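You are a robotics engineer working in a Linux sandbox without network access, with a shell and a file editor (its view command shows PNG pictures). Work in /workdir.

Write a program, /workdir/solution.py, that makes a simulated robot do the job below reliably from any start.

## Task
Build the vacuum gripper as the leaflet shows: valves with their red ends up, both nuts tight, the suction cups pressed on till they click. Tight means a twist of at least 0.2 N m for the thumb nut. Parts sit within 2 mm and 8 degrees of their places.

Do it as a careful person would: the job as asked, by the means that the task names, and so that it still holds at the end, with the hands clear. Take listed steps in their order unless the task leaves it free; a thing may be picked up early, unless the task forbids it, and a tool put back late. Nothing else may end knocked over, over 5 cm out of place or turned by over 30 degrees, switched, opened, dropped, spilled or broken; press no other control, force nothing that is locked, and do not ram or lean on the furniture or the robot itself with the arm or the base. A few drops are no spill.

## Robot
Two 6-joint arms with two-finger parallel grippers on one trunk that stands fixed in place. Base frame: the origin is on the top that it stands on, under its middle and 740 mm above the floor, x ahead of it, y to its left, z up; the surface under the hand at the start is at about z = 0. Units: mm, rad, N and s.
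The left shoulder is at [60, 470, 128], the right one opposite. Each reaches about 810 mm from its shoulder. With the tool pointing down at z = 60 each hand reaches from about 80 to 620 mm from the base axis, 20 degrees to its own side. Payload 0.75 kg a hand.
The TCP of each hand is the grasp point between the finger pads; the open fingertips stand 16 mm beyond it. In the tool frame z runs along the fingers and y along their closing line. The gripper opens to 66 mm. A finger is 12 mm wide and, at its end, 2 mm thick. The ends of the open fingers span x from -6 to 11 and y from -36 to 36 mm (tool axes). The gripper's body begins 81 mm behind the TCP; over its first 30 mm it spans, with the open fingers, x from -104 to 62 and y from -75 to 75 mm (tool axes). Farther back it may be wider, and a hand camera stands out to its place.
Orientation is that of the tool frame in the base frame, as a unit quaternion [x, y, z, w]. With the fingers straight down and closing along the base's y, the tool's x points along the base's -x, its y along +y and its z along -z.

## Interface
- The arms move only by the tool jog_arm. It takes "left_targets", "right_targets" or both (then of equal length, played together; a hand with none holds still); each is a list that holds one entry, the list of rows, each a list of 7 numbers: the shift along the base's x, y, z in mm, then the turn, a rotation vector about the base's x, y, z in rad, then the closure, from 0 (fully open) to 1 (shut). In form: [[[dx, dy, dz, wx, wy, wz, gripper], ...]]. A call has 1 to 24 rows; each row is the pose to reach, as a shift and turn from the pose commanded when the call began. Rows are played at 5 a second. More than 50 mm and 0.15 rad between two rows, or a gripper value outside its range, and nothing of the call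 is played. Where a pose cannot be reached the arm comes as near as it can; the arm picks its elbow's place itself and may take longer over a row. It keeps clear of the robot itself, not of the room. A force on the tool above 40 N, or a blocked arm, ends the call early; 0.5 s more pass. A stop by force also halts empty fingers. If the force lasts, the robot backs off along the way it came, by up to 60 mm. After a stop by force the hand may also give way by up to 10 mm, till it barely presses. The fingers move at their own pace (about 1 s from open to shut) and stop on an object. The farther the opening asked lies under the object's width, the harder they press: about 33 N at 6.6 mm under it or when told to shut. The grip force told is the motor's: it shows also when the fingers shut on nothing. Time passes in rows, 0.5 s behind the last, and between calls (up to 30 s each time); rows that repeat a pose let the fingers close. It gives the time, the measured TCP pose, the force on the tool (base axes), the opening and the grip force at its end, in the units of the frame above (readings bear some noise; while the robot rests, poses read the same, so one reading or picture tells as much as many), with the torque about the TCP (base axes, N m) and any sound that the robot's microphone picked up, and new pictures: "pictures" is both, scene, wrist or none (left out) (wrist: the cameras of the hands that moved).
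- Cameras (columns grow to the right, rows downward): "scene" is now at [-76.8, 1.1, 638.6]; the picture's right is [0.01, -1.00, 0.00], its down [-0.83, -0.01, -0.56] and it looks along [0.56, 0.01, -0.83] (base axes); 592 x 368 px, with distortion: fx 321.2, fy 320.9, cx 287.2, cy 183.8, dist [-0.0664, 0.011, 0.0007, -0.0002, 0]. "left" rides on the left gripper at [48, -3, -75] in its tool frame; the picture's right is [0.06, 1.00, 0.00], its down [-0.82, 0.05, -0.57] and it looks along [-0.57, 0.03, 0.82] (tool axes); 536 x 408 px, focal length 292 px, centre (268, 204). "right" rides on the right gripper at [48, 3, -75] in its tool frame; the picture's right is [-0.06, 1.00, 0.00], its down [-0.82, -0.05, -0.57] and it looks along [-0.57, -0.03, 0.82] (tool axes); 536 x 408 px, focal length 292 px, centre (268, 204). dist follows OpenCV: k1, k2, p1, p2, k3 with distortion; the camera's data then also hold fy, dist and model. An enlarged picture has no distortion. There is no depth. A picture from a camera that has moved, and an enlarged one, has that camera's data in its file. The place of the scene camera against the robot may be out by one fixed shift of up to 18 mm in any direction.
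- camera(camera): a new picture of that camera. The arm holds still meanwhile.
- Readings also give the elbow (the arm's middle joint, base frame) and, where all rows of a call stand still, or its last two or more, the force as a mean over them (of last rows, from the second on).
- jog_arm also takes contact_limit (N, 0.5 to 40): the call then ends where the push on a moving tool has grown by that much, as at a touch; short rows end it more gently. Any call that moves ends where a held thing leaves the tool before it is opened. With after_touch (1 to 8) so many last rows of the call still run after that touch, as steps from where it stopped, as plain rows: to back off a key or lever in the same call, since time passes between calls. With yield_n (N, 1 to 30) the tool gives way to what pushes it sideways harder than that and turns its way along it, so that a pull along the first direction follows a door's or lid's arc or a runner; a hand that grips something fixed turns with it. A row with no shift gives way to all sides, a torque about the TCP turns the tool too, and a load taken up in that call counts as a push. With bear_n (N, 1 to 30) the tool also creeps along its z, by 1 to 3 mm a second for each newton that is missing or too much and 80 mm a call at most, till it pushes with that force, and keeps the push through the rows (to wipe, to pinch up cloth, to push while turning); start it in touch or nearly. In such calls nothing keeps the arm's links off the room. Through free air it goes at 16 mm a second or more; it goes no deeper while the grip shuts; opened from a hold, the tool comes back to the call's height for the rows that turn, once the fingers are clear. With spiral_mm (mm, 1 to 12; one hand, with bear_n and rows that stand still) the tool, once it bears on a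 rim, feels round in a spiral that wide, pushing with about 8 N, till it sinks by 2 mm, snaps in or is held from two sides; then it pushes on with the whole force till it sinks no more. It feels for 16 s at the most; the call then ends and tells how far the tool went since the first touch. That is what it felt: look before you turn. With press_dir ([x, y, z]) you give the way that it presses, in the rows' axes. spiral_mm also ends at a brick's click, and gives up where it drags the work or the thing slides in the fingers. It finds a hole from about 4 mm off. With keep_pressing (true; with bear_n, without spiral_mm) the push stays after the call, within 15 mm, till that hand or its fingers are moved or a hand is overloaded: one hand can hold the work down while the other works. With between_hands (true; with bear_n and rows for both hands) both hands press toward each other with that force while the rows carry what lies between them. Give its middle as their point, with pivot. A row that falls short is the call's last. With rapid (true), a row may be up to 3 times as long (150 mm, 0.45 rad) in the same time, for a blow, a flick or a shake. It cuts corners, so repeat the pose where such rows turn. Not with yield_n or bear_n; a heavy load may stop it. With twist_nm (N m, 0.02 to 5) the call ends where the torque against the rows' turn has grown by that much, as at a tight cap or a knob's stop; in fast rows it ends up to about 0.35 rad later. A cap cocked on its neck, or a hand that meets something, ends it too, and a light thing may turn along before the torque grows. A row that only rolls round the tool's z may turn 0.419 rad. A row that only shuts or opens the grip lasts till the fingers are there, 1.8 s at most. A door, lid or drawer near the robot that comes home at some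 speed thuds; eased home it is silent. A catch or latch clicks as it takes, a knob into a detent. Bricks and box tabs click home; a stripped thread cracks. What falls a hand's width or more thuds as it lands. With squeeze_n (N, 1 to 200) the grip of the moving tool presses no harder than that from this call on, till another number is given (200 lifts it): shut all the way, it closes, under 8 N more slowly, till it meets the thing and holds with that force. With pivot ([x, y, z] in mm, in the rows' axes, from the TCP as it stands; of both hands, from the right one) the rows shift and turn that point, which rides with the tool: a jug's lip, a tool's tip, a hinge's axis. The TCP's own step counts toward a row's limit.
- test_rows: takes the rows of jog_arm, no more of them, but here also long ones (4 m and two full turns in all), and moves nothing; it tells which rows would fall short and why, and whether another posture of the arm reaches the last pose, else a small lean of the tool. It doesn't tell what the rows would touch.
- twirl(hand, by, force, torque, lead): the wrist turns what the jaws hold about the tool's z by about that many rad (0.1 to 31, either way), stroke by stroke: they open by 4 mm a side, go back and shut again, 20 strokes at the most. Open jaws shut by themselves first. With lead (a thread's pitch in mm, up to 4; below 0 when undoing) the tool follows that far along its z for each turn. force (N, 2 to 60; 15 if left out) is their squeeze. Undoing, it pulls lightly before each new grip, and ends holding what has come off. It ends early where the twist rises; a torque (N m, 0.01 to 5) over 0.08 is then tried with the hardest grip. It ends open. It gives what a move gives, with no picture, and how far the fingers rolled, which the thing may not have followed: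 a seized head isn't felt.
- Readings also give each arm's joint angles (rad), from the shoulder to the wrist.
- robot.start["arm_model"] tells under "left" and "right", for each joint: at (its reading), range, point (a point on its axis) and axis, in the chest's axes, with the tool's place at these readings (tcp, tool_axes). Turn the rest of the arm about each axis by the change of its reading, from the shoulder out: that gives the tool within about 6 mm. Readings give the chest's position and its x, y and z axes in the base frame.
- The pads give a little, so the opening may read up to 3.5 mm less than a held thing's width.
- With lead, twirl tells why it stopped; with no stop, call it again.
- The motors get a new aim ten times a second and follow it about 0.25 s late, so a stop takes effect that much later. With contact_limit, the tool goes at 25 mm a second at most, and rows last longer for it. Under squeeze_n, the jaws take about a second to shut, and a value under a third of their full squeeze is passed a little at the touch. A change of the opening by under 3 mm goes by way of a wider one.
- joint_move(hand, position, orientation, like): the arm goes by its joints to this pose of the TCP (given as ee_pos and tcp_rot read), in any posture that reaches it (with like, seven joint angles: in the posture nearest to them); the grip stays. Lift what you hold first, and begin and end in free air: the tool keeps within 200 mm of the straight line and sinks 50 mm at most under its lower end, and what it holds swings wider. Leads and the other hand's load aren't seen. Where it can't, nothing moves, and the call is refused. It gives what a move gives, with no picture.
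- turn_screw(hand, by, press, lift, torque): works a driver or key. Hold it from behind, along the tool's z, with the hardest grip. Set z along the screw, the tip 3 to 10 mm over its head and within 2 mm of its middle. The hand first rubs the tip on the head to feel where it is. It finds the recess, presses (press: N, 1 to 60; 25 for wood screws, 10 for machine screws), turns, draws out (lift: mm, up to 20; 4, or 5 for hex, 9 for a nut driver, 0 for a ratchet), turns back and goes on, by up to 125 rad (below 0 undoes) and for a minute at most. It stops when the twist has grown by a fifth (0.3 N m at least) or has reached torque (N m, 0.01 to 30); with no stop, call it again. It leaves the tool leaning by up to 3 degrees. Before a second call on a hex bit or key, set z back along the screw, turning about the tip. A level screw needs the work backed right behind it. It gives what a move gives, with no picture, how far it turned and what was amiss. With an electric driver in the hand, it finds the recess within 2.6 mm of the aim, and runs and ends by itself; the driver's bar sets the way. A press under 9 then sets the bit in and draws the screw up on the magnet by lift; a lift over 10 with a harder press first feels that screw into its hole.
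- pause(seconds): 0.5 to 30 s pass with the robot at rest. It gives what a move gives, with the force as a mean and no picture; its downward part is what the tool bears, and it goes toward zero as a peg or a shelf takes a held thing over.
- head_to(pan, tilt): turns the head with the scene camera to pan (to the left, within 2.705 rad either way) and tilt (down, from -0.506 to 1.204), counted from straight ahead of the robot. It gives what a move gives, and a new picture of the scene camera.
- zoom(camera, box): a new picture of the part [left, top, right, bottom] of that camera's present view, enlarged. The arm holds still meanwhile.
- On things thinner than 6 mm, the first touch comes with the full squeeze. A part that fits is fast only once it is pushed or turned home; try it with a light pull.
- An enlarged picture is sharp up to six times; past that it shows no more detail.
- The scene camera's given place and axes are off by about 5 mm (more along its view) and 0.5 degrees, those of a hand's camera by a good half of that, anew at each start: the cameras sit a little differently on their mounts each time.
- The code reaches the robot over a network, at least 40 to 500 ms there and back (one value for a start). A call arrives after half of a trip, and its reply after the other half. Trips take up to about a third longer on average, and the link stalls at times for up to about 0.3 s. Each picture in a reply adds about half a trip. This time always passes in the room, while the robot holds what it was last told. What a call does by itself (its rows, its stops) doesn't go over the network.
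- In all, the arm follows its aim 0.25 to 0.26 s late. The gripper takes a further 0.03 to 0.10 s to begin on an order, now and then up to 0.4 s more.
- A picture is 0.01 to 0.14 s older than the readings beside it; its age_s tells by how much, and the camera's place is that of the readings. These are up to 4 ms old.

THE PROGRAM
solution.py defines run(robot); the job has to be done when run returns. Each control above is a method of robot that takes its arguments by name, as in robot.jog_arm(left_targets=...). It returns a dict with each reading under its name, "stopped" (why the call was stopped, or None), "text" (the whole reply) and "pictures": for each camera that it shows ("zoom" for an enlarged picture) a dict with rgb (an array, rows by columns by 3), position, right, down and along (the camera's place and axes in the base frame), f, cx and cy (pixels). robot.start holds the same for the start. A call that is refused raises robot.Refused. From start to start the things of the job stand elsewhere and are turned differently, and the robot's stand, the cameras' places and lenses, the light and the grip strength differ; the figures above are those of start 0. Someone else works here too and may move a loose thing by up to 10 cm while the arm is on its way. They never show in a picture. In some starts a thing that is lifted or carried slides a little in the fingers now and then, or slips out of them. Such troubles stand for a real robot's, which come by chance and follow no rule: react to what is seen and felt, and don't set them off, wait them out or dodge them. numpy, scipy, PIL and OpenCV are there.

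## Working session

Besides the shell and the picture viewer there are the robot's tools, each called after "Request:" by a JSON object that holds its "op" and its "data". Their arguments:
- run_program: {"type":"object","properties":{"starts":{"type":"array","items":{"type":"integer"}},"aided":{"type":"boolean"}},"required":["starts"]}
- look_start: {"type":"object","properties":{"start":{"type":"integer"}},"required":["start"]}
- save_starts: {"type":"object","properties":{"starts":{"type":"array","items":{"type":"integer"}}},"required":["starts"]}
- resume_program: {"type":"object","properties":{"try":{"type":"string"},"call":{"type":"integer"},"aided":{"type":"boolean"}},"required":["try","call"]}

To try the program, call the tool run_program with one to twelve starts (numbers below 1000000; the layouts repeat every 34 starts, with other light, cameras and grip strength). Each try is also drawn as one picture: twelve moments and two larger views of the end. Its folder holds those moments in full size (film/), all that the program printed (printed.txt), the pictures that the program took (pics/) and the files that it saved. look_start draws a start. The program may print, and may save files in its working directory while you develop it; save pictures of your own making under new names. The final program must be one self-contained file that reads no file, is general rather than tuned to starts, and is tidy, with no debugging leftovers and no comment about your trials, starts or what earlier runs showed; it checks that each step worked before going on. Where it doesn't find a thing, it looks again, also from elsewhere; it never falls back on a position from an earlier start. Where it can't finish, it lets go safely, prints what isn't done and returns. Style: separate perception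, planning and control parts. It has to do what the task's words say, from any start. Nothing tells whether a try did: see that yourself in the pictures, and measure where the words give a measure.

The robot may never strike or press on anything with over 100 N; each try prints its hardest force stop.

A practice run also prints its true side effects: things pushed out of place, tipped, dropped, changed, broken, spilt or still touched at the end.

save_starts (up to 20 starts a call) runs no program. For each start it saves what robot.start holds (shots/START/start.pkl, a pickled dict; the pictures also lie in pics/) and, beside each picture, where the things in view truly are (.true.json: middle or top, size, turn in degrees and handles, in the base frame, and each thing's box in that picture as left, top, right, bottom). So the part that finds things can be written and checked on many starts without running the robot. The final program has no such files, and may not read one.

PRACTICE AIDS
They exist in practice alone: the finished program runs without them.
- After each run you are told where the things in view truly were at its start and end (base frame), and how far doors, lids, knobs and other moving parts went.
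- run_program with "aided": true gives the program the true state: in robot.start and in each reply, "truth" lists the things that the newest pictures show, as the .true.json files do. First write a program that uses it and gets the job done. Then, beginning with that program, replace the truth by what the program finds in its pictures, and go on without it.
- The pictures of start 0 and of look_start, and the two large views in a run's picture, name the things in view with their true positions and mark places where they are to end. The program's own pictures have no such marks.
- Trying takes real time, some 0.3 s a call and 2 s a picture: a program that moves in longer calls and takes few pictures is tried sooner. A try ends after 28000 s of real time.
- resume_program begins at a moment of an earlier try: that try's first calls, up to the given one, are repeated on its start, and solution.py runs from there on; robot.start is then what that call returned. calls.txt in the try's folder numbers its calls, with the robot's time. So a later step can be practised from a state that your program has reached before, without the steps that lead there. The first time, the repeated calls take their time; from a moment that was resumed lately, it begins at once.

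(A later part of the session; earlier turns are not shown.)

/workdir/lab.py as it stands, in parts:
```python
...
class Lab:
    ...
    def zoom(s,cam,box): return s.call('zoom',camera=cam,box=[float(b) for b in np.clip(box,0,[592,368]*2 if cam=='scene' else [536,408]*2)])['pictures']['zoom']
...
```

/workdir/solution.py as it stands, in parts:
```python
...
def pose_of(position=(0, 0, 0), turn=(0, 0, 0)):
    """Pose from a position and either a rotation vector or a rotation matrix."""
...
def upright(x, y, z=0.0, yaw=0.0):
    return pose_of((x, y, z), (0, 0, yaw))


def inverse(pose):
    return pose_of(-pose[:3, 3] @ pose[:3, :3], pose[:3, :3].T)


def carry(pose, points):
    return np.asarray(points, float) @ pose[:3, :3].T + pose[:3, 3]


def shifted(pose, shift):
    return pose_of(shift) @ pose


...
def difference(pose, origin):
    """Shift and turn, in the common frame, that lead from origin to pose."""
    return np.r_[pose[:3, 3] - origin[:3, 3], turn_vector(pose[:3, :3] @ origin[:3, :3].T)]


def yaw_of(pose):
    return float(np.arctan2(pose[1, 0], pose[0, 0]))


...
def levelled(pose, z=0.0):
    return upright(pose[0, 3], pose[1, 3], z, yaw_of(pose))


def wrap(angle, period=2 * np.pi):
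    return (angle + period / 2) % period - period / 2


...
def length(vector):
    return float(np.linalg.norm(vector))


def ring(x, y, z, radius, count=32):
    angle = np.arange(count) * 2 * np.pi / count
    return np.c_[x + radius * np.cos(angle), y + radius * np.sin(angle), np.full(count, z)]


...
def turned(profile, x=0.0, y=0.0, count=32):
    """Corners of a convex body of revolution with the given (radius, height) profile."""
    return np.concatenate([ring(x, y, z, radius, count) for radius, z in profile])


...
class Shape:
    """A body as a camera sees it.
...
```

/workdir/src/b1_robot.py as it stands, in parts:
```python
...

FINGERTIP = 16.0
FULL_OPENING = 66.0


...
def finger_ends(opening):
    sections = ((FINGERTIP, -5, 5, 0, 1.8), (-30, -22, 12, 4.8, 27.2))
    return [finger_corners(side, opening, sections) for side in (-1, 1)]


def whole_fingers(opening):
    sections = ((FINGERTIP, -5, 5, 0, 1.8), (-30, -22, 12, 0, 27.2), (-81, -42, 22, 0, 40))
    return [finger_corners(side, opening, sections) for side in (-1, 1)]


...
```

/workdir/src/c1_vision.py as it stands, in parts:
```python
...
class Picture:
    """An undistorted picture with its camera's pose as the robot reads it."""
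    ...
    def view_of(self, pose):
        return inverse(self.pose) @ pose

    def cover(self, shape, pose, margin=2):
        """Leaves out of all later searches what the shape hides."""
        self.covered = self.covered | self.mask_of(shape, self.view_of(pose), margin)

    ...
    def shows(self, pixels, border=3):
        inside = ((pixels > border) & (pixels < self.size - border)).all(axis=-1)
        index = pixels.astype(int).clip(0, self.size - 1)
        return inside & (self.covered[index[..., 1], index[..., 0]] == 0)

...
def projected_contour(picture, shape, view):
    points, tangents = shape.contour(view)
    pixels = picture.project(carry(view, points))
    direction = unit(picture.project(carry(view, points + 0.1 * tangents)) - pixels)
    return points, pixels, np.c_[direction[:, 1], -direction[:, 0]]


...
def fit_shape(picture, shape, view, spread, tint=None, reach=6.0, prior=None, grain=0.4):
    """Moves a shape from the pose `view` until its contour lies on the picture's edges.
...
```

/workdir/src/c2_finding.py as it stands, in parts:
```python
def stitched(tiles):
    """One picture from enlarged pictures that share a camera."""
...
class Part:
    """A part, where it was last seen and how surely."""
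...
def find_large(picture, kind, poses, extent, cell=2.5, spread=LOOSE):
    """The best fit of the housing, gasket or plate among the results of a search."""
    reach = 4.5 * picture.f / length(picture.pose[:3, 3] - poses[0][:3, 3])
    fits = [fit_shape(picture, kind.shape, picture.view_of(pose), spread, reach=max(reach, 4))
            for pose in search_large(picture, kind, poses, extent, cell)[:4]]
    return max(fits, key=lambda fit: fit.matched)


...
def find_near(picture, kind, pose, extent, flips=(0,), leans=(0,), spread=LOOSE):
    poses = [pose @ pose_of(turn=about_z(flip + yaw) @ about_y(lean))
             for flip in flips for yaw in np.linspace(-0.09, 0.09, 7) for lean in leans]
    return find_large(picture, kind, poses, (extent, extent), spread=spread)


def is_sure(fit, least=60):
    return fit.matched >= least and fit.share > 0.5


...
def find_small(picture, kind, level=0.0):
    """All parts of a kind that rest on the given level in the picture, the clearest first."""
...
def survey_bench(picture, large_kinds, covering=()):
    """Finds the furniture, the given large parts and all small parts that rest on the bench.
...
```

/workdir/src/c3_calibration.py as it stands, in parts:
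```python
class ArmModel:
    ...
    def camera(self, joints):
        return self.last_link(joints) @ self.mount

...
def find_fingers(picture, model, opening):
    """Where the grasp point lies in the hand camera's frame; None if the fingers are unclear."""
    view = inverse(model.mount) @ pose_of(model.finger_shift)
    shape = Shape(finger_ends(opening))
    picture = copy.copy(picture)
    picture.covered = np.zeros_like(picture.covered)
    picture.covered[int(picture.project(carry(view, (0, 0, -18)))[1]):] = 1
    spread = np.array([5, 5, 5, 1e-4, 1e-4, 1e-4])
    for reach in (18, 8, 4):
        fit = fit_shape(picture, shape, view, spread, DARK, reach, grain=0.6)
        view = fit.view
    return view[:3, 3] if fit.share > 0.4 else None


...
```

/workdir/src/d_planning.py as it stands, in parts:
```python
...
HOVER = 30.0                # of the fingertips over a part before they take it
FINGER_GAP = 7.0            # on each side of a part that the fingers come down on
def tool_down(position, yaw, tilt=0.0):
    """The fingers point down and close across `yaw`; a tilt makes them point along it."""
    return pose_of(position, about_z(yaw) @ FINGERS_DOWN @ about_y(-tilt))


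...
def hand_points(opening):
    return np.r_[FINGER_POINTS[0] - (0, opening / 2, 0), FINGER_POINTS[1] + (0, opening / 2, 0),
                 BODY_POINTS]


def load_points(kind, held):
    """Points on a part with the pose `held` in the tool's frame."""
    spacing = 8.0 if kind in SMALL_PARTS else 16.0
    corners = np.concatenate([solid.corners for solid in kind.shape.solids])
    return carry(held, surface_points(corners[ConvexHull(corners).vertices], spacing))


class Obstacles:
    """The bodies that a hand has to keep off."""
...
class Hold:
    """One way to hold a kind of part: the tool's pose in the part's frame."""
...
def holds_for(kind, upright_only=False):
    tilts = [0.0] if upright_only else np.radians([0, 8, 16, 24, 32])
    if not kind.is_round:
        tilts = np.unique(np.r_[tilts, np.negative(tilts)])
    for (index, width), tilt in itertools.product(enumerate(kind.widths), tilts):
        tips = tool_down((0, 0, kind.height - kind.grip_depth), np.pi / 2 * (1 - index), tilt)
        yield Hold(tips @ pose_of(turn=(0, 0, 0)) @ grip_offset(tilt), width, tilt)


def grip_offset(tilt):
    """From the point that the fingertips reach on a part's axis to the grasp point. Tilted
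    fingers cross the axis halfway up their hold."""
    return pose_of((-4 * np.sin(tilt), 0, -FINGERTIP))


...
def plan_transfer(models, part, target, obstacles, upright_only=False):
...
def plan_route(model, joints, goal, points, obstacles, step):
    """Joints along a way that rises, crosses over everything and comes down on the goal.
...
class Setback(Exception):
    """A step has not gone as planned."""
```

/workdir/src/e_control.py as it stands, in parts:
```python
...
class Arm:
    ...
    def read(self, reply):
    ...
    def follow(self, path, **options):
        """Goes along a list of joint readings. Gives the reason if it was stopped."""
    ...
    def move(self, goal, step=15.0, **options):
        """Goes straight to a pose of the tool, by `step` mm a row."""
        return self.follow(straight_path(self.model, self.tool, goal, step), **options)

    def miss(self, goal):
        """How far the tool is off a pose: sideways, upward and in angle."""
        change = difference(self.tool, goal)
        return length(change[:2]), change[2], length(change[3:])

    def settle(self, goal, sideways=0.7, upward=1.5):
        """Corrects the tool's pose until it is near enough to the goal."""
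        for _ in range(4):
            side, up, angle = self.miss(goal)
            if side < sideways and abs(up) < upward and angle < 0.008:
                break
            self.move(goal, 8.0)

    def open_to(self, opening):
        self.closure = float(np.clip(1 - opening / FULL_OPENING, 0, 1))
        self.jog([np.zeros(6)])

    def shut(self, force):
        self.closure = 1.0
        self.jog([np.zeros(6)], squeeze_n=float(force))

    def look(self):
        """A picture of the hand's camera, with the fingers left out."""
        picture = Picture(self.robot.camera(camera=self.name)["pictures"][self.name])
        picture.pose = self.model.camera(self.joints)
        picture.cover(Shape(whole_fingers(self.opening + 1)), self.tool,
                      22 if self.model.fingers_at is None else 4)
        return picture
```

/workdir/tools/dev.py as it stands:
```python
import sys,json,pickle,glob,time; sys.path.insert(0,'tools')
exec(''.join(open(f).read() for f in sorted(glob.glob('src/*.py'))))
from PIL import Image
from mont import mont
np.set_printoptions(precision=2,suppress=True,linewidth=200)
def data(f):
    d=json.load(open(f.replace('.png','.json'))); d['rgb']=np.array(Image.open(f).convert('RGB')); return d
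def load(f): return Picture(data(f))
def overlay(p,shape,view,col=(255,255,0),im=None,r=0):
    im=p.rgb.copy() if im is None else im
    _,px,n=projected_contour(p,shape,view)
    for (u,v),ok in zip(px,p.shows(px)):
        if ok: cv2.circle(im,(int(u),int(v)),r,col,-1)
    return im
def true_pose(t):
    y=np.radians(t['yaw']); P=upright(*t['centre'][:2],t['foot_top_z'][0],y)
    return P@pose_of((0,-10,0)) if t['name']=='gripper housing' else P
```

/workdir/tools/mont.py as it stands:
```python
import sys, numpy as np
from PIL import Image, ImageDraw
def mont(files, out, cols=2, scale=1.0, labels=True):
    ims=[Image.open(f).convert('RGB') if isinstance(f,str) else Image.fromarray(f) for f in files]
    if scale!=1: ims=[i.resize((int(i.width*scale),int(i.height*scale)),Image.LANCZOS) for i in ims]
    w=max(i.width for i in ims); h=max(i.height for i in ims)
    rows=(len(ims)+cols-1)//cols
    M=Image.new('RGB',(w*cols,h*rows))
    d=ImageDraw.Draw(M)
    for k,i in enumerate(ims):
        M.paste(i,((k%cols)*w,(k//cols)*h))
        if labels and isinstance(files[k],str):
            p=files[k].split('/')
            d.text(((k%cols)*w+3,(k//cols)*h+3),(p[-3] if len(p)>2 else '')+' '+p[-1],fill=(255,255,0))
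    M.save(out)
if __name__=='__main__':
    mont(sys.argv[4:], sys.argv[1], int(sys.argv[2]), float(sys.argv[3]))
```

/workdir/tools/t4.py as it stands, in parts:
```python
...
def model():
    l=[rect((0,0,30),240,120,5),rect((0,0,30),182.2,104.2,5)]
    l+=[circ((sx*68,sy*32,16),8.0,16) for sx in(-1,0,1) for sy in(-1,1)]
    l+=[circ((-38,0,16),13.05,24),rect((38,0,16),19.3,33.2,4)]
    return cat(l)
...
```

View /workdir/v/a.png

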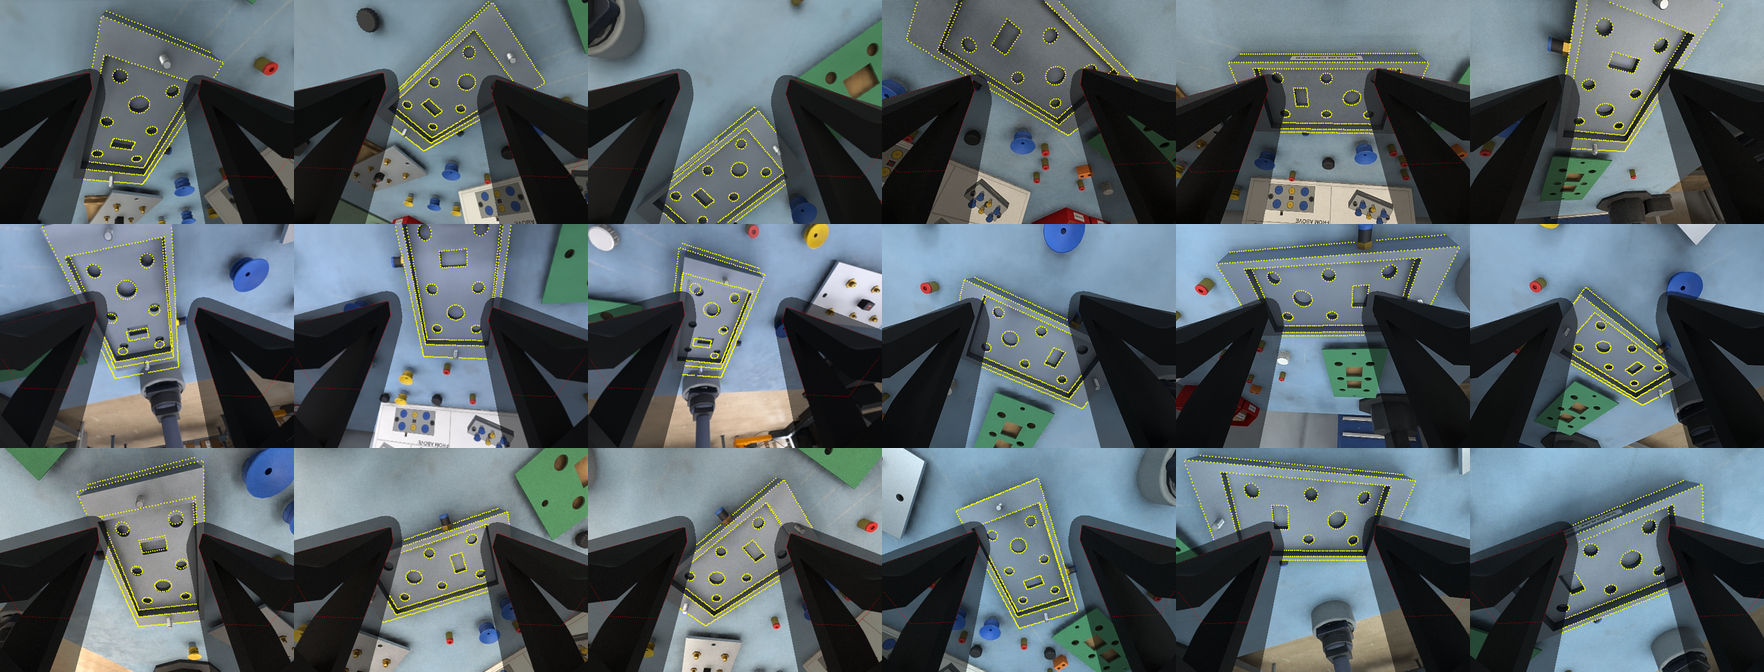

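```bash
cd /workdir; python - <<'E'
s=open('src/b1_robot.py').read()
s=s.replace("((FINGERTIP, -5, 5, 0, 1.8), (-30, -22, 12, 4.8, 27.2))","((FINGERTIP, -1.7, 8.3, 0, 1.8), (-30, -18.7, 15.3, 4.8, 27.2))")
s=s.replace("((FINGERTIP, -5, 5, 0, 1.8), (-30, -22, 12, 0, 27.2), (-81, -42, 22, 0, 40))","((FINGERTIP, -1.7, 8.3, 0, 1.8), (-30, -18.7, 15.3, 0, 27.2),\n                (-81, -38, 23, 0, 48))")
s=s.replace("FINGERTIP = 16.0\n","FINGERTIP = 16.0\nPAD_MIDDLE = 2.5        # along the tool's x\n")
open('src/b1_robot.py','w').write(s)
s=open('src/c2_finding.py').read()
s=s.replace('''    return max(fits, key=lambda fit: fit.matched)
''','''    best = max(fits, key=lambda fit: fit.matched)
    for factor in (2, 1, 3):
        if best.share < 0.88:
            again = fit_shape(picture, kind.shape, best.view, spread, reach=max(factor * reach, 4))
            best = max(best, again, key=lambda fit: fit.matched)
    return best
''')
s=s.replace("fit.share > 0.5","fit.share > 0.7")
open('src/c2_finding.py','w').write(s)
s=open('src/c3_calibration.py').read()
s=s.replace("for reach in (18, 8, 4):","for reach in (8, 4):")
open('src/c3_calibration.py','w').write(s)
s=open('src/d_planning.py').read()
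s=s.replace('''        yield Hold(tips @ pose_of(turn=(0, 0, 0)) @ grip_offset(tilt), width, tilt)


def grip_offset(tilt):
    """From the point that the fingertips reach on a part's axis to the grasp point. Tilted
    fingers cross the axis halfway up their hold."""
    return pose_of((-4 * np.sin(tilt), 0, -FINGERTIP))
''','''        aside = (0 if upright_only else PAD_MIDDLE) - 4 * np.sin(tilt)
        yield Hold(tips @ pose_of((-aside, 0, -FINGERTIP)), width, tilt)
''')
open('src/d_planning.py','w').write(s)
E
cat > src/f_job.py <<'E'


class Cell:
    """The robot with all that it knows about the bench."""
    PARKING = 245.0, 0.2, 280.0     # of each hand: distance from its shoulder, bearing, height

    def __init__(self, robot):
        self.robot = robot
        self.arms = {name: Arm(robot, name) for name in ("left", "right")}
        self.models = {name: arm.model for name, arm in self.arms.items()}
        self.parked = set()
        self.scene_correction = np.eye(4)
        self.scene = None
        self.fixtures = [Shape(bulk=[turned([(55, 0), (55, 60)], count=12),
                                     np.r_[ring(0, 0, 0, 35, 12), ring(-40, 0, 600, 35, 12)]])]
        for arm in self.arms.values():
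            x, y, _ = arm.kinematics.shoulder
            self.fixtures.append(Shape(bulk=[turned([(105, 0), (105, 20)], x, y, 8),
                                             turned([(70, 0), (70, 170)], x, y, 12)]))
        self.furniture, self.stands = [], []
        self.loose, self.built = [], []

    # ---- what is where

    @property
    def housing(self):
        return self.built[0]

    def obstacles(self, but=None):
        stands = [] if but is not None and but.kind in (GASKET, PLATE) else self.stands
        return Obstacles(self.fixtures + self.furniture + stands,
                         [part for part in self.loose + self.built if part is not but])

    def zoom_scene(self, box):
        box = np.clip(box, 0, np.tile(self.scene.size, 2))
        picture = Picture(self.robot.zoom(camera="scene", box=box.tolist())["pictures"]["zoom"])
        picture.pose = self.scene_correction @ picture.read_pose
        return picture

    def survey(self):
        """Parks the arms and takes stock of the bench with the scene camera."""
        for arm in self.arms.values():
            self.park(arm)
        if self.scene is None:
            self.scene = Picture(self.robot.head_to(pan=0.0, tilt=1.0)["pictures"]["scene"])
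        width, height = self.scene.size
        picture = stitched([self.zoom_scene(np.array([x, y, x + 0.44, y + 0.44])
                                            * (width, height, width, height))
                            for x in (0.07, 0.47) for y in (0.13, 0.52)])
        picture.pose = self.scene_correction @ picture.read_pose
        found = survey_bench(picture, (GASKET, PLATE, HOUSING))
        self.furniture, self.stands = found.furniture, found.stands
        self.built = [found.large.pop(HOUSING)]
        self.loose = list(found.large.values()) + found.small
        return picture

    def calibrate(self):
        """Shows the housing to both hands from several sides, to learn their true poses."""
        view = self.scene_correction @ self.scene.read_pose
        view = inverse(view) @ self.housing.pose
        self.housing.pose = levelled(self.housing.pose)
        shots = []
        for arm in self.arms.values():
            middle = carry(self.housing.pose, (0, 0, RIM_LEVEL))
            outward = middle - arm.kinematics.shoulder
            bearing = np.arctan2(outward[1], outward[0])
            for yaw, tilt, distance in ((0, 0.45, 130), (-1.5, 0.1, 110), (0, 0, 90),
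                                        (1.5, 0, 90), (0.7, -0.3, 110)):
                pose = tool_down(middle, bearing + yaw, tilt) @ pose_of((0, 0, -distance))
                self.travel(arm, pose)
                shots.append((arm, arm.joints, arm.look()))
            self.park(arm)
        for extent in (60, 15):
            sightings = []
            for arm, joints, picture in shots:
                picture.pose = arm.model.camera(joints)
                fit = find_near(picture, HOUSING, self.housing.pose, extent)
                trace("calib", arm.name, fit.matched, fit.visible)
                if is_sure(fit, 150):
                    sightings.append((arm.model, joints, fit))
            self.housing.pose = calibrate(list(self.models.values()), sightings, self.housing.pose)
        for arm in self.arms.values():
            spots = [find_fingers(picture, arm.model, FULL_OPENING)
                     for owner, _, picture in shots if owner is arm]
            arm.model.fingers_at = np.median([spot for spot in spots if spot is not None], axis=0)
            trace("errors", arm.model.errors * arm.model.LIKELY * np.r_[[57] * 6, [1e3] * 4, 1, 1, 1, [57] * 3], arm.model.finger_shift)
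        correction = self.housing.pose @ inverse(view) @ inverse(self.scene.read_pose)
        change = correction @ inverse(self.scene_correction)
        self.scene_correction = correction
        for part in self.loose:
            part.pose = change @ part.pose

    # ---- moving about

    def travel(self, arm, goal, part=None, held=None, step=40.0):
        for other in self.arms.values():
            if other is not arm and self.scene is not None:
                self.park(other)
        points = hand_points(arm.opening)
        if part is not None:
            points = np.r_[points, load_points(part.kind, held)]
        self.parked.discard(arm.name)
        stopped = arm.follow(plan_route(arm.model, arm.joints, goal, points, self.obstacles(part),
                                        step))
        if stopped:
            raise Setback(f"the {arm.name} arm was stopped: {stopped}")

    def park(self, arm):
        if arm.name not in self.parked:
            distance, bearing, height = self.PARKING
            x, y, _ = arm.kinematics.shoulder
            bearing *= -np.sign(y)
            self.travel(arm, tool_down((x + distance * np.cos(bearing),
                                        y + distance * np.sin(bearing), height), bearing))
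            self.parked.add(arm.name)
E
cat > tools/harness.py <<'E'


# ---- development harness
import os, pickle, time, traceback
np.set_printoptions(precision=2, suppress=True, linewidth=220)
LOG = open("log.txt", "w")
NOW = {"t": 0.0, "calls": 0, "truth": None, "pics": 0}


def trace(*what):
    print("%6.1f #%d" % (NOW["t"], NOW["calls"]), *[round(x, 2) if isinstance(x, float) else x for x in what], file=LOG, flush=True)


def show(name, picture, *things):
    im = picture.rgb.copy()
    for k, (shape, view) in enumerate(things):
        _, px, _ = projected_contour(picture, shape, view)
        for (u, v), ok in zip(px, picture.shows(px)):
            if ok:
                im[int(v), int(u)] = [(255, 255, 0), (0, 255, 0), (255, 0, 255)][k % 3]
    cv2.imwrite("o_%04d_%s.jpg" % (NOW["calls"], name.replace(" ", "_")), im[..., ::-1], [cv2.IMWRITE_JPEG_QUALITY, 92])


class Counting:
    def __init__(self, robot):
        self._robot, self.start, self.Refused = robot, robot.start, robot.Refused

    def __getattr__(self, name):
        def call(**kw):
            r = getattr(self._robot, name)(**kw)
            NOW["calls"] += 1
            NOW["t"] = r.get("time_s", NOW["t"])
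            NOW["truth"] = r.get("truth", NOW["truth"])
            extra = [l for l in r["text"].split("\n") if not l.startswith(("left_", "right_", "time_s", "chest", "head pan", "left joints", "right joints"))]
            if name not in ("camera", "zoom") and (extra or r["stopped"]):
                trace("   [%s]" % name, r["stopped"], " | ".join(extra)[:400])
            return r
        return call


class Saver(pickle.Pickler):
    def persistent_id(self, o):
        if isinstance(o, Counting): return "robot"
        if isinstance(o, Kind): return "kind:" + o.name
        if isinstance(o, type) and o.__name__ in globals() and globals()[o.__name__] is o and o.__module__ == Part.__module__: return "class:" + o.__name__


def checkpoint(obj):
    with open("state_%d.pkl" % NOW["calls"], "wb") as f:
        Saver(f).dump((obj, NOW["calls"]))
    trace("checkpoint")


def restore(path, robot):
    class Loader(pickle.Unpickler):
        def persistent_load(self, p):
            if p == "robot": return robot
            if p.startswith("class:"): return globals()[p[6:]]
            return next(k for k in globals().values() if isinstance(k, Kind) and k.name == p[5:])
    obj, NOW["calls"] = Loader(open(path, "rb")).load()
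    return obj


def truth_near(part):
    c = part.middle
    t = min(NOW["truth"] or [], key=lambda t: length(np.array(t["centre"]) - c), default=None)
    return None if t is None else (t["name"][:9], (np.array(t["centre"]) - c).round(1).tolist(), t["tilt"])
E
cat > build.sh <<'E'
#!/bin/bash
# dev build: src + harness + exp.py
cd /workdir; cat src/*.py tools/harness.py ${1:-exp.py} > solution.py; python -m py_compile solution.py
E
chmod +x build.sh
sed -i "s#^from PIL import Image#trace=lambda *a:0; show=lambda *a:0\nfrom PIL import Image#" tools/dev.py
cat > exp.py <<'E'


def run(robot):
    robot = Counting(robot)
    cell = Cell(robot)
    cell.survey(); cell.calibrate()
    trace([(p.kind.name, truth_near(p)) for p in cell.loose])
    checkpoint(cell)
    seats = [(EJECTOR, EJECTOR_POCKET), (FILTER, FILTER_POCKET)] + [(VALVE, p) for p in PORTS[:3]]
    for kind, xy in seats:
        seat = upright(*xy, POCKET_LEVEL)
        part = next(p for p in cell.loose if p.kind is kind)
        part.pose = levelled(part.pose)
        t0 = time.process_time()
        plan = plan_transfer(cell.models, part, cell.housing.pose @ seat, cell.obstacles(part))
        trace(kind.name, "plan", plan.cost, plan.arm, plan.hold.tilt, plan.hold.width, part.pose[:3, 3], time.process_time() - t0)
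        arm = cell.arms[plan.arm]; hold = plan.hold
        arm.closure = 0.0
        cell.travel(arm, shifted(plan.source @ hold.tool, (0, 0, HOVER + kind.grip_depth)))
        pic = arm.look()
        seen = min(find_small(pic, kind), key=lambda p: length(p.middle - part.middle))
        yaw = yaw_of(plan.source) + (0 if kind.is_round else wrap(yaw_of(seen.pose) - yaw_of(plan.source), np.pi))
        pose = upright(*seen.pose[:3, 3], yaw)
        fit = fit_shape(pic, kind.shape, pic.view_of(pose), np.array([3, 3, 2, .005, .005, 1e-3 if kind.is_round else .2]), kind.tint, 6, grain=kind.grain)
        show("pick " + kind.name, pic, (kind.shape, fit.view))
        pose = pic.pose @ fit.view
        trace(" seen", seen.score, (seen.pose - part.pose)[:3, 3], "fit", (pose - seen.pose)[:3, 3], fit.matched, fit.visible)
        pose = levelled(pose, pose[2, 3])
        goal = pose @ hold.tool
        arm.closure = 1 - (hold.width + 2 * FINGER_GAP) / FULL_OPENING
        arm.move(shifted(goal, (0, 0, 18))); trace(" above", np.array(arm.miss(shifted(goal, (0, 0, 18)))))
        arm.settle(shifted(goal, (0, 0, 18)), 1.5, 4)
        arm.move(goal, 8); trace(" down", np.array(arm.miss(goal)))
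        arm.settle(goal, 1.5, 1.2)
        held = inverse(arm.tool) @ pose
        arm.shut(200); trace(" shut", arm.opening, arm.reply[arm.name + "_finger_force"], np.array(arm.miss(goal)))
        held[1, 3] = 0
        target = plan.target; seat = inverse(cell.housing.pose) @ target
        cell.travel(arm, shifted(target @ inverse(held), (0, 0, 18)), part, held)
        for k in range(2):
            pic = arm.look()
            fit = fit_shape(pic, kind.shape, pic.view_of(arm.tool @ held), np.array([2, 1, 2, .03, .03, 1e-3 if kind.is_round else .03]), kind.tint, 8, grain=kind.grain)
            new = inverse(arm.tool) @ pic.pose @ fit.view
            trace(" in hand", difference(new, held) * [1, 1, 1, 57, 57, 57], fit.matched, fit.visible, arm.opening); held = new
            show("held " + kind.name, pic, (kind.shape, fit.view))
            pic.cover(kind.shape, arm.tool @ held, 4)
            for p in cell.built[1:]: pic.cover(p.kind.shape, p.pose, 4)
            hf = fit_shape(pic, HOUSING.shape, pic.view_of(cell.housing.pose), np.array([2, 2, 2, .01, .01, .01]), None, 7)
            show("over", pic, (HOUSING.shape, hf.view))
            H = pic.pose @ hf.view
            trace(" housing", difference(H @ seat, cell.housing.pose @ seat) * [1, 1, 1, 57, 57, 57], hf.matched, hf.visible)
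            goal = H @ seat @ inverse(held)
            arm.settle(shifted(goal, (0, 0, 13))); trace(" hover", np.array(arm.miss(shifted(goal, (0, 0, 13)))))
        for dz in (4, 0, -3):
            arm.move(shifted(goal, (0, 0, dz)), 4); trace(" in", dz, np.array(arm.miss(goal)), arm.reply[arm.name + "_ft_force"], arm.opening)
        pic = arm.look()
        fit = fit_shape(pic, kind.shape, pic.view_of(arm.tool @ held), np.array([2, 1, 2, .03, .03, 1e-3 if kind.is_round else .03]), kind.tint, 8, grain=kind.grain)
        pic.cover(kind.shape, arm.tool @ held, 4)
        hf = fit_shape(pic, HOUSING.shape, pic.view_of(H), np.array([2, 2, 2, .01, .01, .01]), None, 7)
        trace(" seated", difference(inverse(hf.view) @ fit.view, seat) * [1, 1, 1, 57, 57, 57])
        arm.open_to(hold.width + 8)
        part.pose = target; cell.loose.remove(part); cell.built.append(part)
        arm.move(shifted(arm.tool, (0, 0, 35)))
        pic = arm.look(); trace(" truth", truth_near(part))
        checkpoint(cell)
    cell.park(arm)
E
./build.sh
```

```text
(no output)
```

Request:
{"op": "run_program", "data": {"starts": [1,6], "aided": true}}

```text
start 1: the program ran to its end; ended at 207 s after 124 calls; force stops 0; side effects: none; picture: runs/008_start1/film.png
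truly, at the start (base frame, mm): gripper housing middle [290.0, -40.0, 24.0], turned -90.0 degrees; check valve middle [139.0, 215.0, 11.0], turned -73.0 degrees; check valve middle [493.0, 141.0, 11.0], turned 61.0 degrees; check valve middle [457.0, 253.0, 11.0], turned -97.0 degrees; check valve middle [441.0, 121.0, 11.0], turned -138.0 degrees; check valve middle [513.0, -124.0, 11.0], turned 161.0 degrees; check valve middle [406.0, 90.0, 11.0], turned 14.0 degrees; filter cartridge middle [430.0, 321.0, 11.0], turned -108.0 degrees; ejector cartridge middle [412.0, 212.0, 11.0], turned 55.0 degrees; fiber gasket middle [291.0, 255.0, 16.0], turned -94.0 degrees; cup plate middle [344.0, -346.0, 26.0], turned -96.0 degrees; thumb nut middle [456.0, -36.0, 10.0], turned -131.0 degrees; thumb nut middle [130.0, -45.0, 10.0], turned -171.0 degrees; large suction cup middle [400.0, 33.0, 18.0], turned 171.0 degrees; large suction cup middle [140.0, -262.0, 18.0], turned 141.0 degrees; large suction cup middle [429.0, -164.0, 18.0], turned 86.0 degrees
truly, at the end (base frame, mm): gripper housing middle [290.0, -41.0, 24.0], turned -90.0 degrees; check valve middle [248.0, 27.0, 17.0], turned 3.0 degrees; check valve middle [312.0, 27.0, 17.0], turned 123.0 degrees; check valve middle [457.0, 253.0, 11.0], turned -97.0 degrees; check valve middle [441.0, 121.0, 11.0], turned -138.0 degrees; check valve middle [249.0, -108.0, 17.0], turned -18.0 degrees; check valve middle [406.0, 90.0, 11.0], turned 14.0 degrees; filter cartridge middle [281.0, -3.0, 17.0], turned -157.0 degrees; ejector cartridge middle [280.0, -79.0, 17.0], turned -90.0 degrees; fiber gasket middle [291.0, 255.0, 16.0], turned -94.0 degrees; cup plate middle [344.0, -346.0, 26.0], turned -96.0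 degrees; thumb nut middle [456.0, -36.0, 10.0], turned -131.0 degrees; thumb nut middle [130.0, -45.0, 10.0], turned -171.0 degrees; large suction cup middle [400.0, 33.0, 18.0], turned 171.0 degrees; large suction cup middle [140.0, -262.0, 18.0], turned 141.0 degrees; large suction cup middle [429.0, -164.0, 18.0], turned 86.0 degrees

start 6: the program crashed; ended at 158 s after 76 calls; force stops 0; side effects: none; picture: runs/008_start6/film.png
truly, at the start (base frame, mm): gripper housing middle [245.0, -42.0, 24.0], turned 65.0 degrees; check valve middle [394.0, -141.0, 11.0], turned 81.0 degrees; check valve middle [128.0, 188.0, 11.0], turned 27.0 degrees; check valve middle [439.0, 223.0, 11.0], turned -104.0 degrees; check valve middle [476.0, -21.0, 11.0], turned 103.0 degrees; check valve middle [403.0, 92.0, 11.0], turned -32.0 degrees; check valve middle [512.0, 173.0, 11.0], turned 126.0 degrees; filter cartridge middle [440.0, 347.0, 11.0], turned 150.0 degrees; ejector cartridge middle [392.0, 207.0, 11.0], turned 94.0 degrees; fiber gasket middle [288.0, 240.0, 16.0], turned -92.0 degrees; cup plate middle [322.0, -348.0, 26.0], turned -77.0 degrees; thumb nut middle [495.0, 27.0, 10.0], turned 135.0 degrees; thumb nut middle [386.0, 161.0, 10.0], turned -18.0 degrees; large suction cup middle [469.0, -343.0, 18.0], turned -83.0 degrees; large suction cup middle [403.0, -1.0, 18.0], turned -3.0 degrees; large suction cup middle [425.0, -68.0, 18.0], turned 5.0 degrees
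truly, at the end (base frame, mm): gripper housing middle [245.0, -42.0, 24.0], turned 65.0 degrees; check valve middle [394.0, -141.0, 11.0], turned 81.0 degrees; check valve middle [128.0, 188.0, 11.0], turned 27.0 degrees; check valve middle [439.0, 223.0, 11.0], turned -104.0 degrees; check valve middle [476.0, -21.0, 11.0], turned 103.0 degrees; check valve middle [403.0, 92.0, 11.0], turned -32.0 degrees; check valve middle [512.0, 173.0, 11.0], turned 126.0 degrees; filter cartridge middle [238.0, -82.0, 17.0], turned 95.0 degrees; ejector cartridge middle [271.0, -12.0, 17.0], turned 65.0 degrees; fiber gasket middle [288.0, 240.0, 16.0], turned -92.0 degrees; cup plate middle [322.0, -348.0, 26.0], turned -77.0 degrees; thumb nut middle [495.0, 27.0, 10.0], turned 135.0 degrees; thumb nut middle [386.0, 161.0, 10.0], turned -18.0 degrees; large suction cup middle [469.0, -343.0, 18.0], turned -83.0 degrees; large suction cup middle [403.0, -1.0, 18.0], turned -3.0 degrees; large suction cup middle [425.0, -68.0, 18.0], turned 5.0 degrees
Traceback (most recent call last):
  File "solution.py", line 1418, in run
    seen = min(find_small(pic, kind), key=lambda p: length(p.middle - part.middle))
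ValueError: min() iterable argument is empty
```

```bash
cd /workdir
grep -v "calib" runs/008_start1/log.txt | cut -c1-260 | head -70; echo; grep -v "calib" runs/008_start6/log.txt | cut -c1-200| tail -32; python tools/mont.py v/a.png 4 .85 $(ls runs/008_start1/o_*.jpg | sed -n '1,3p;6,8p;11,13p;18p') $(ls runs/008_start6/pics/*t.png | tail -2)
```

```text
  63.9 #29 errors [-0.78  0.5  -0.02  1.92  0.44  1.08 -0.67 -0.75 -1.96 -7.15 -2.99 -0.37  0.98 -0.22  0.11  0.03] [ 0.13  0.12 -1.05]
  63.9 #29 errors [-0.08 -0.14  0.17  0.61  0.02 -2.53 -0.13  0.1  -1.84 -0.43 -4.36  1.55  1.27 -0.1  -0.04 -0.08] [ 0.3  -0.    0.14]
  63.9 #29 [('gasket', ('fiber gas', [1.5, -1.2, 2.4], 0)), ('cup plate', ('cup plate', [2.4, -1.0, -0.1], 0)), ('ejector', ('ejector c', [-3.9, -2.4, 7.9], 0)), ('filter', ('filter ca', [-3.0, -4.7, 8.0], 0)), ('valve', ('check val', [-0.5, -3.6, 5.6], 0)), (
  63.9 #29 checkpoint
  63.9 #29 ejector plan 6.47 left -0.14 32 [415.81 214.39   0.  ] 0.15
  74.7 #32  seen 0.63 [-7.11 -3.47  0.  ] fit [ 0.57  1.01 -0.96] 144 144
  76.5 #33  above [ 1.22 -0.92  0.01]
  78.6 #35  down [ 0.35 -0.02  0.  ]
  79.8 #36  shut 30.8 32.8 [ 0.44 -1.29  0.01]
  91.7 #40  in hand [ 0.3  -0.28  1.65  0.68 -2.47 -0.25] 108 108 30.8
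  91.7 #40  housing [ 0.11  0.45  0.75  0.01 -0.25  0.02] 250 256
  93.6 #42  hover [ 0.62 -0.74  0.01]
  93.6 #43  in hand [-0.01 -0.02 -0.02  0.12 -0.21 -0.1 ] 108 108 30.8
  93.6 #43  housing [-0.13  0.87  0.05  0.02 -0.21  0.12] 216 231
  94.8 #44  hover [ 0.27 -0.29  0.  ]
  96.0 #45  in 4 [0.64 3.16 0.  ] [1.1, -0.6, 1.8] 30.8
  96.9 #46  in 0 [ 0.28 -0.46  0.  ] [-2.7, 4.2, 0.3] 30.8
  97.8 #47  in -3 [ 0.44 -3.5   0.  ] [-0.5, 0.7, 6.6] 30.8
  97.8 #48  seated [-1.2   0.48 -4.04  0.53  3.21 -0.1 ]
 100.4 #51  truth ('ejector c', [2.5, -0.6, -2.0], 0)
 100.4 #51 checkpoint
 100.4 #51 filter plan 2.66 left 0.0 24.8 [432.89 325.72   0.  ] 0.4
 108.6 #54  seen 0.91 [-4.58 -4.44  0.  ] fit [0.2  0.15 1.47] 113 116
 109.9 #55  above [ 0.4  -0.98  0.01]
 111.2 #56  down [ 1.14 -0.22  0.  ]
 112.3 #57  shut 23.3 33.3 [ 1.07 -0.36  0.01]
 116.6 #59  in hand [-0.71 -0.16 -0.37  0.15  0.08 -0.  ] 61 61 23.3
 116.6 #59  housing [ 0.19  0.34 -0.06  0.04 -0.17  0.06] 275 285
 117.8 #60  hover [ 0.63 -0.75  0.  ]
 117.8 #61  in hand [ 0.02  0.02 -0.   -0.03  0.06  0.  ] 61 61 23.3
 117.8 #61  housing [ 0.02  0.23 -0.08  0.04 -0.24  0.03] 267 274
 117.8 #61  hover [ 0.56 -0.72  0.01]
 119.3 #62  in 4 [0.63 4.31 0.01] [0.7, -1.0, 1.0] 23.3
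 120.4 #63  in 0 [ 0.73 -0.19  0.  ] [0.3, 0.3, 2.2] 23.3
 121.2 #64  in -3 [ 0.83 -0.5   0.  ] [-1.9, 4.0, 6.9] 23.3
 121.2 #65  seated [ 0.48  0.06 -0.93 -0.23 -0.5  -0.07]
 123.9 #68  truth ('filter ca', [2.5, -1.6, -2.0], 0)
 123.9 #68 checkpoint
 123.9 #68 valve plan 3.17 left 0.0 14.8 [139.4  218.59   0.  ] 0.49
 128.5 #70  seen 0.9 [-1.63 -1.76  0.  ] fit [-0.21 -0.09 -1.07] 62 86
 129.8 #71  above [ 0.09 -0.56  0.  ]
 131.1 #72  down [ 0.28 -0.48  0.  ]
 132.3 #73  shut 13.4 33.2 [ 0.64 -1.69  0.  ]
 136.8 #75  in hand [-0.43 -0.1  -1.6   0.1   0.63  0.  ] 29 29 13.4
 136.8 #75  housing [ 0.35  1.05 -0.28  0.26 -0.13  0.19] 179 224
 138.8 #77  hover [ 0.1  -0.36  0.01]
 138.8 #78  in hand [ 0.12  0.03 -0.2   0.01  0.15  0.  ] 29 29 13.4
 138.8 #78  housing [ 0.16  0.67 -0.13  0.26  0.08  0.15] 176 211
 138.8 #78  hover [ 0.38 -0.32  0.01]
 140.3 #79  in 4 [0.33 4.14 0.01] [-0.4, 0.3, 0.6] 13.4
 141.4 #80  in 0 [ 0.3 -0.6  0. ] [0.7, -0.5, 1.3] 13.4
 142.2 #81  in -3 [ 0.17 -1.6   0.  ] [0.2, 0.1, 7.1] 13.4
 142.2 #82  seated [ 0.37 -0.11 -1.61 -0.07 -0.22  0.15]
 144.8 #85  truth ('check val', [2.4, -1.6, -2.0], 0)
 144.8 #85 checkpoint
 144.8 #85 valve plan 3.65 left 0.0 14.8 [497.24 142.28   0.  ] 0.45
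 150.2 #87  seen 0.91 [-5.17 -2.76  0.  ] fit [-0.06  0.6  -0.26] 65 86
 151.5 #88  above [ 1.38 -0.65  0.  ]
 152.8 #89  down [ 0.69 -1.    0.  ]
 154.0 #90  shut 13.4 33.0 [ 0.52 -2.04  0.  ]
 159.1 #92  in hand [ 0.39 -0.06 -0.58  0.13  0.57  0.  ] 30 30 13.4
 159.1 #92  housing [ 0.58  0.11  0.91 -0.03 -0.13  0.23] 96 109
 161.1 #94  hover [ 0.42 -0.22  0.01]
 161.1 #95  in hand [ 0.06 -0.02 -0.14  0.21  0.09 -0.  ] 30 30 13.4
 161.1 #95  housing [ 0.39 -0.14  0.19  0.01 -0.2   0.19] 94 105
 161.1 #95  hover [0.26 0.63 0.01]
 162.6 #96  in 4 [0.11 5.09 0.  ] [0.1, -0.4, 2.1] 13.4
 163.7 #97  in 0 [ 0.46 -1.03  0.  ] [1.0, -0.8, 1.6] 13.4
 164.5 #98  in -3 [ 0.53 -2.41  0.  ] [-2.6, 5.1, 1.5] 13.4
 164.5 #99  seated [ 0.58  0.06 -2.31  0.17 -0.26  0.07]

  86.7 #33  down [ 0.96 -0.37  0.01]
  88.3 #34  shut 30.9 30.2 [ 1.29 -0.89  0.  ]
  92.3 #36  in hand [-0.8   0.27  0.12 -0.17 -3.21  0.18] 88 90 30.9
  92.3 #36  housing [-0.   -0.34  0.84 -0.05 -0.16 -0.03] 268 283
  96.6 #39  hover [0.62 0.81 0.  ]
  96.6 #40  in hand [-0.01  0.   -0.37 -0.08 -1.03 -0.03] 89 89 30.9
  96.6 #40  housing [-0.11 -0.22 -0.08 -0.04 -0.11 -0.  ] 276 280
 100.7 #43  hover [ 0.67 -1.01  0.  ]
 102.3 #44  in 4 [0.62 4.42 0.01] [-0.2, -1.0, 0.8] 30.9
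 103.7 #45  in 0 [ 0.59 -0.28  0.  ] [0.6, -1.0, 1.4] 30.9
 104.9 #46  in -3 [ 0.73 -2.04  0.  ] [0.6, -1.5, 8.8] 30.9
 104.9 #47  seated [-4.61  1.14 -6.68 -0.45  4.77  0.16]
 109.8 #50  truth ('ejector c', [3.0, 1.6, -2.0], 0)
 109.8 #50 checkpoint
 109.8 #50 filter plan 4.81 left 0.14 24.8 [440.8  347.72   0.  ] 0.49
 116.3 #52  seen 0.93 [-1.48 -3.08  0.  ] fit [-0.91  0.86  0.8 ] 116 116
 118.4 #53  above [ 0.65 -0.32  0.01]
 120.0 #54  down [ 1.16 -0.55  0.01]
 121.6 #55  shut 23.4 30.0 [ 1.18 -1.22  0.01]
 127.1 #57  in hand [ 0.15 -0.22 -0.88  0.17 -0.01 -0.02] 55 62 23.4
 127.1 #57  housing [-0.21 -0.5   1.06 -0.02  0.09 -0.01] 231 253
 132.3 #61  hover [ 1.2  -0.97  0.  ]
 132.3 #62  in hand [ 0.03  0.06 -0.03 -0.01  0.02  0.  ] 61 61 23.4
 132.3 #62  housing [ 0.2  -0.34  0.51 -0.02  0.05  0.07] 240 246
 137.7 #66  hover [ 1.32 -3.39  0.01]
 139.0 #67  in 4 [0.51 5.55 0.  ] [-0.3, -1.0, 1.7] 23.4
 140.4 #68  in 0 [ 1.04 -1.27  0.  ] [0.4, -2.1, 4.5] 23.4
 141.6 #69  in -3 [ 0.95 -1.37  0.  ] [0.4, -2.8, 7.6] 23.4
 141.6 #70  seated [-0.78  0.31 -1.41 -0.13  0.18 -0.16]
 146.1 #73  truth ('filter ca', [2.4, 0.3, -2.0], 0)
 146.1 #73 checkpoint
 146.1 #73 valve plan 7.62 right 0.28 14.8 [ 597.06 -645.67    0.  ] 0.47
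```

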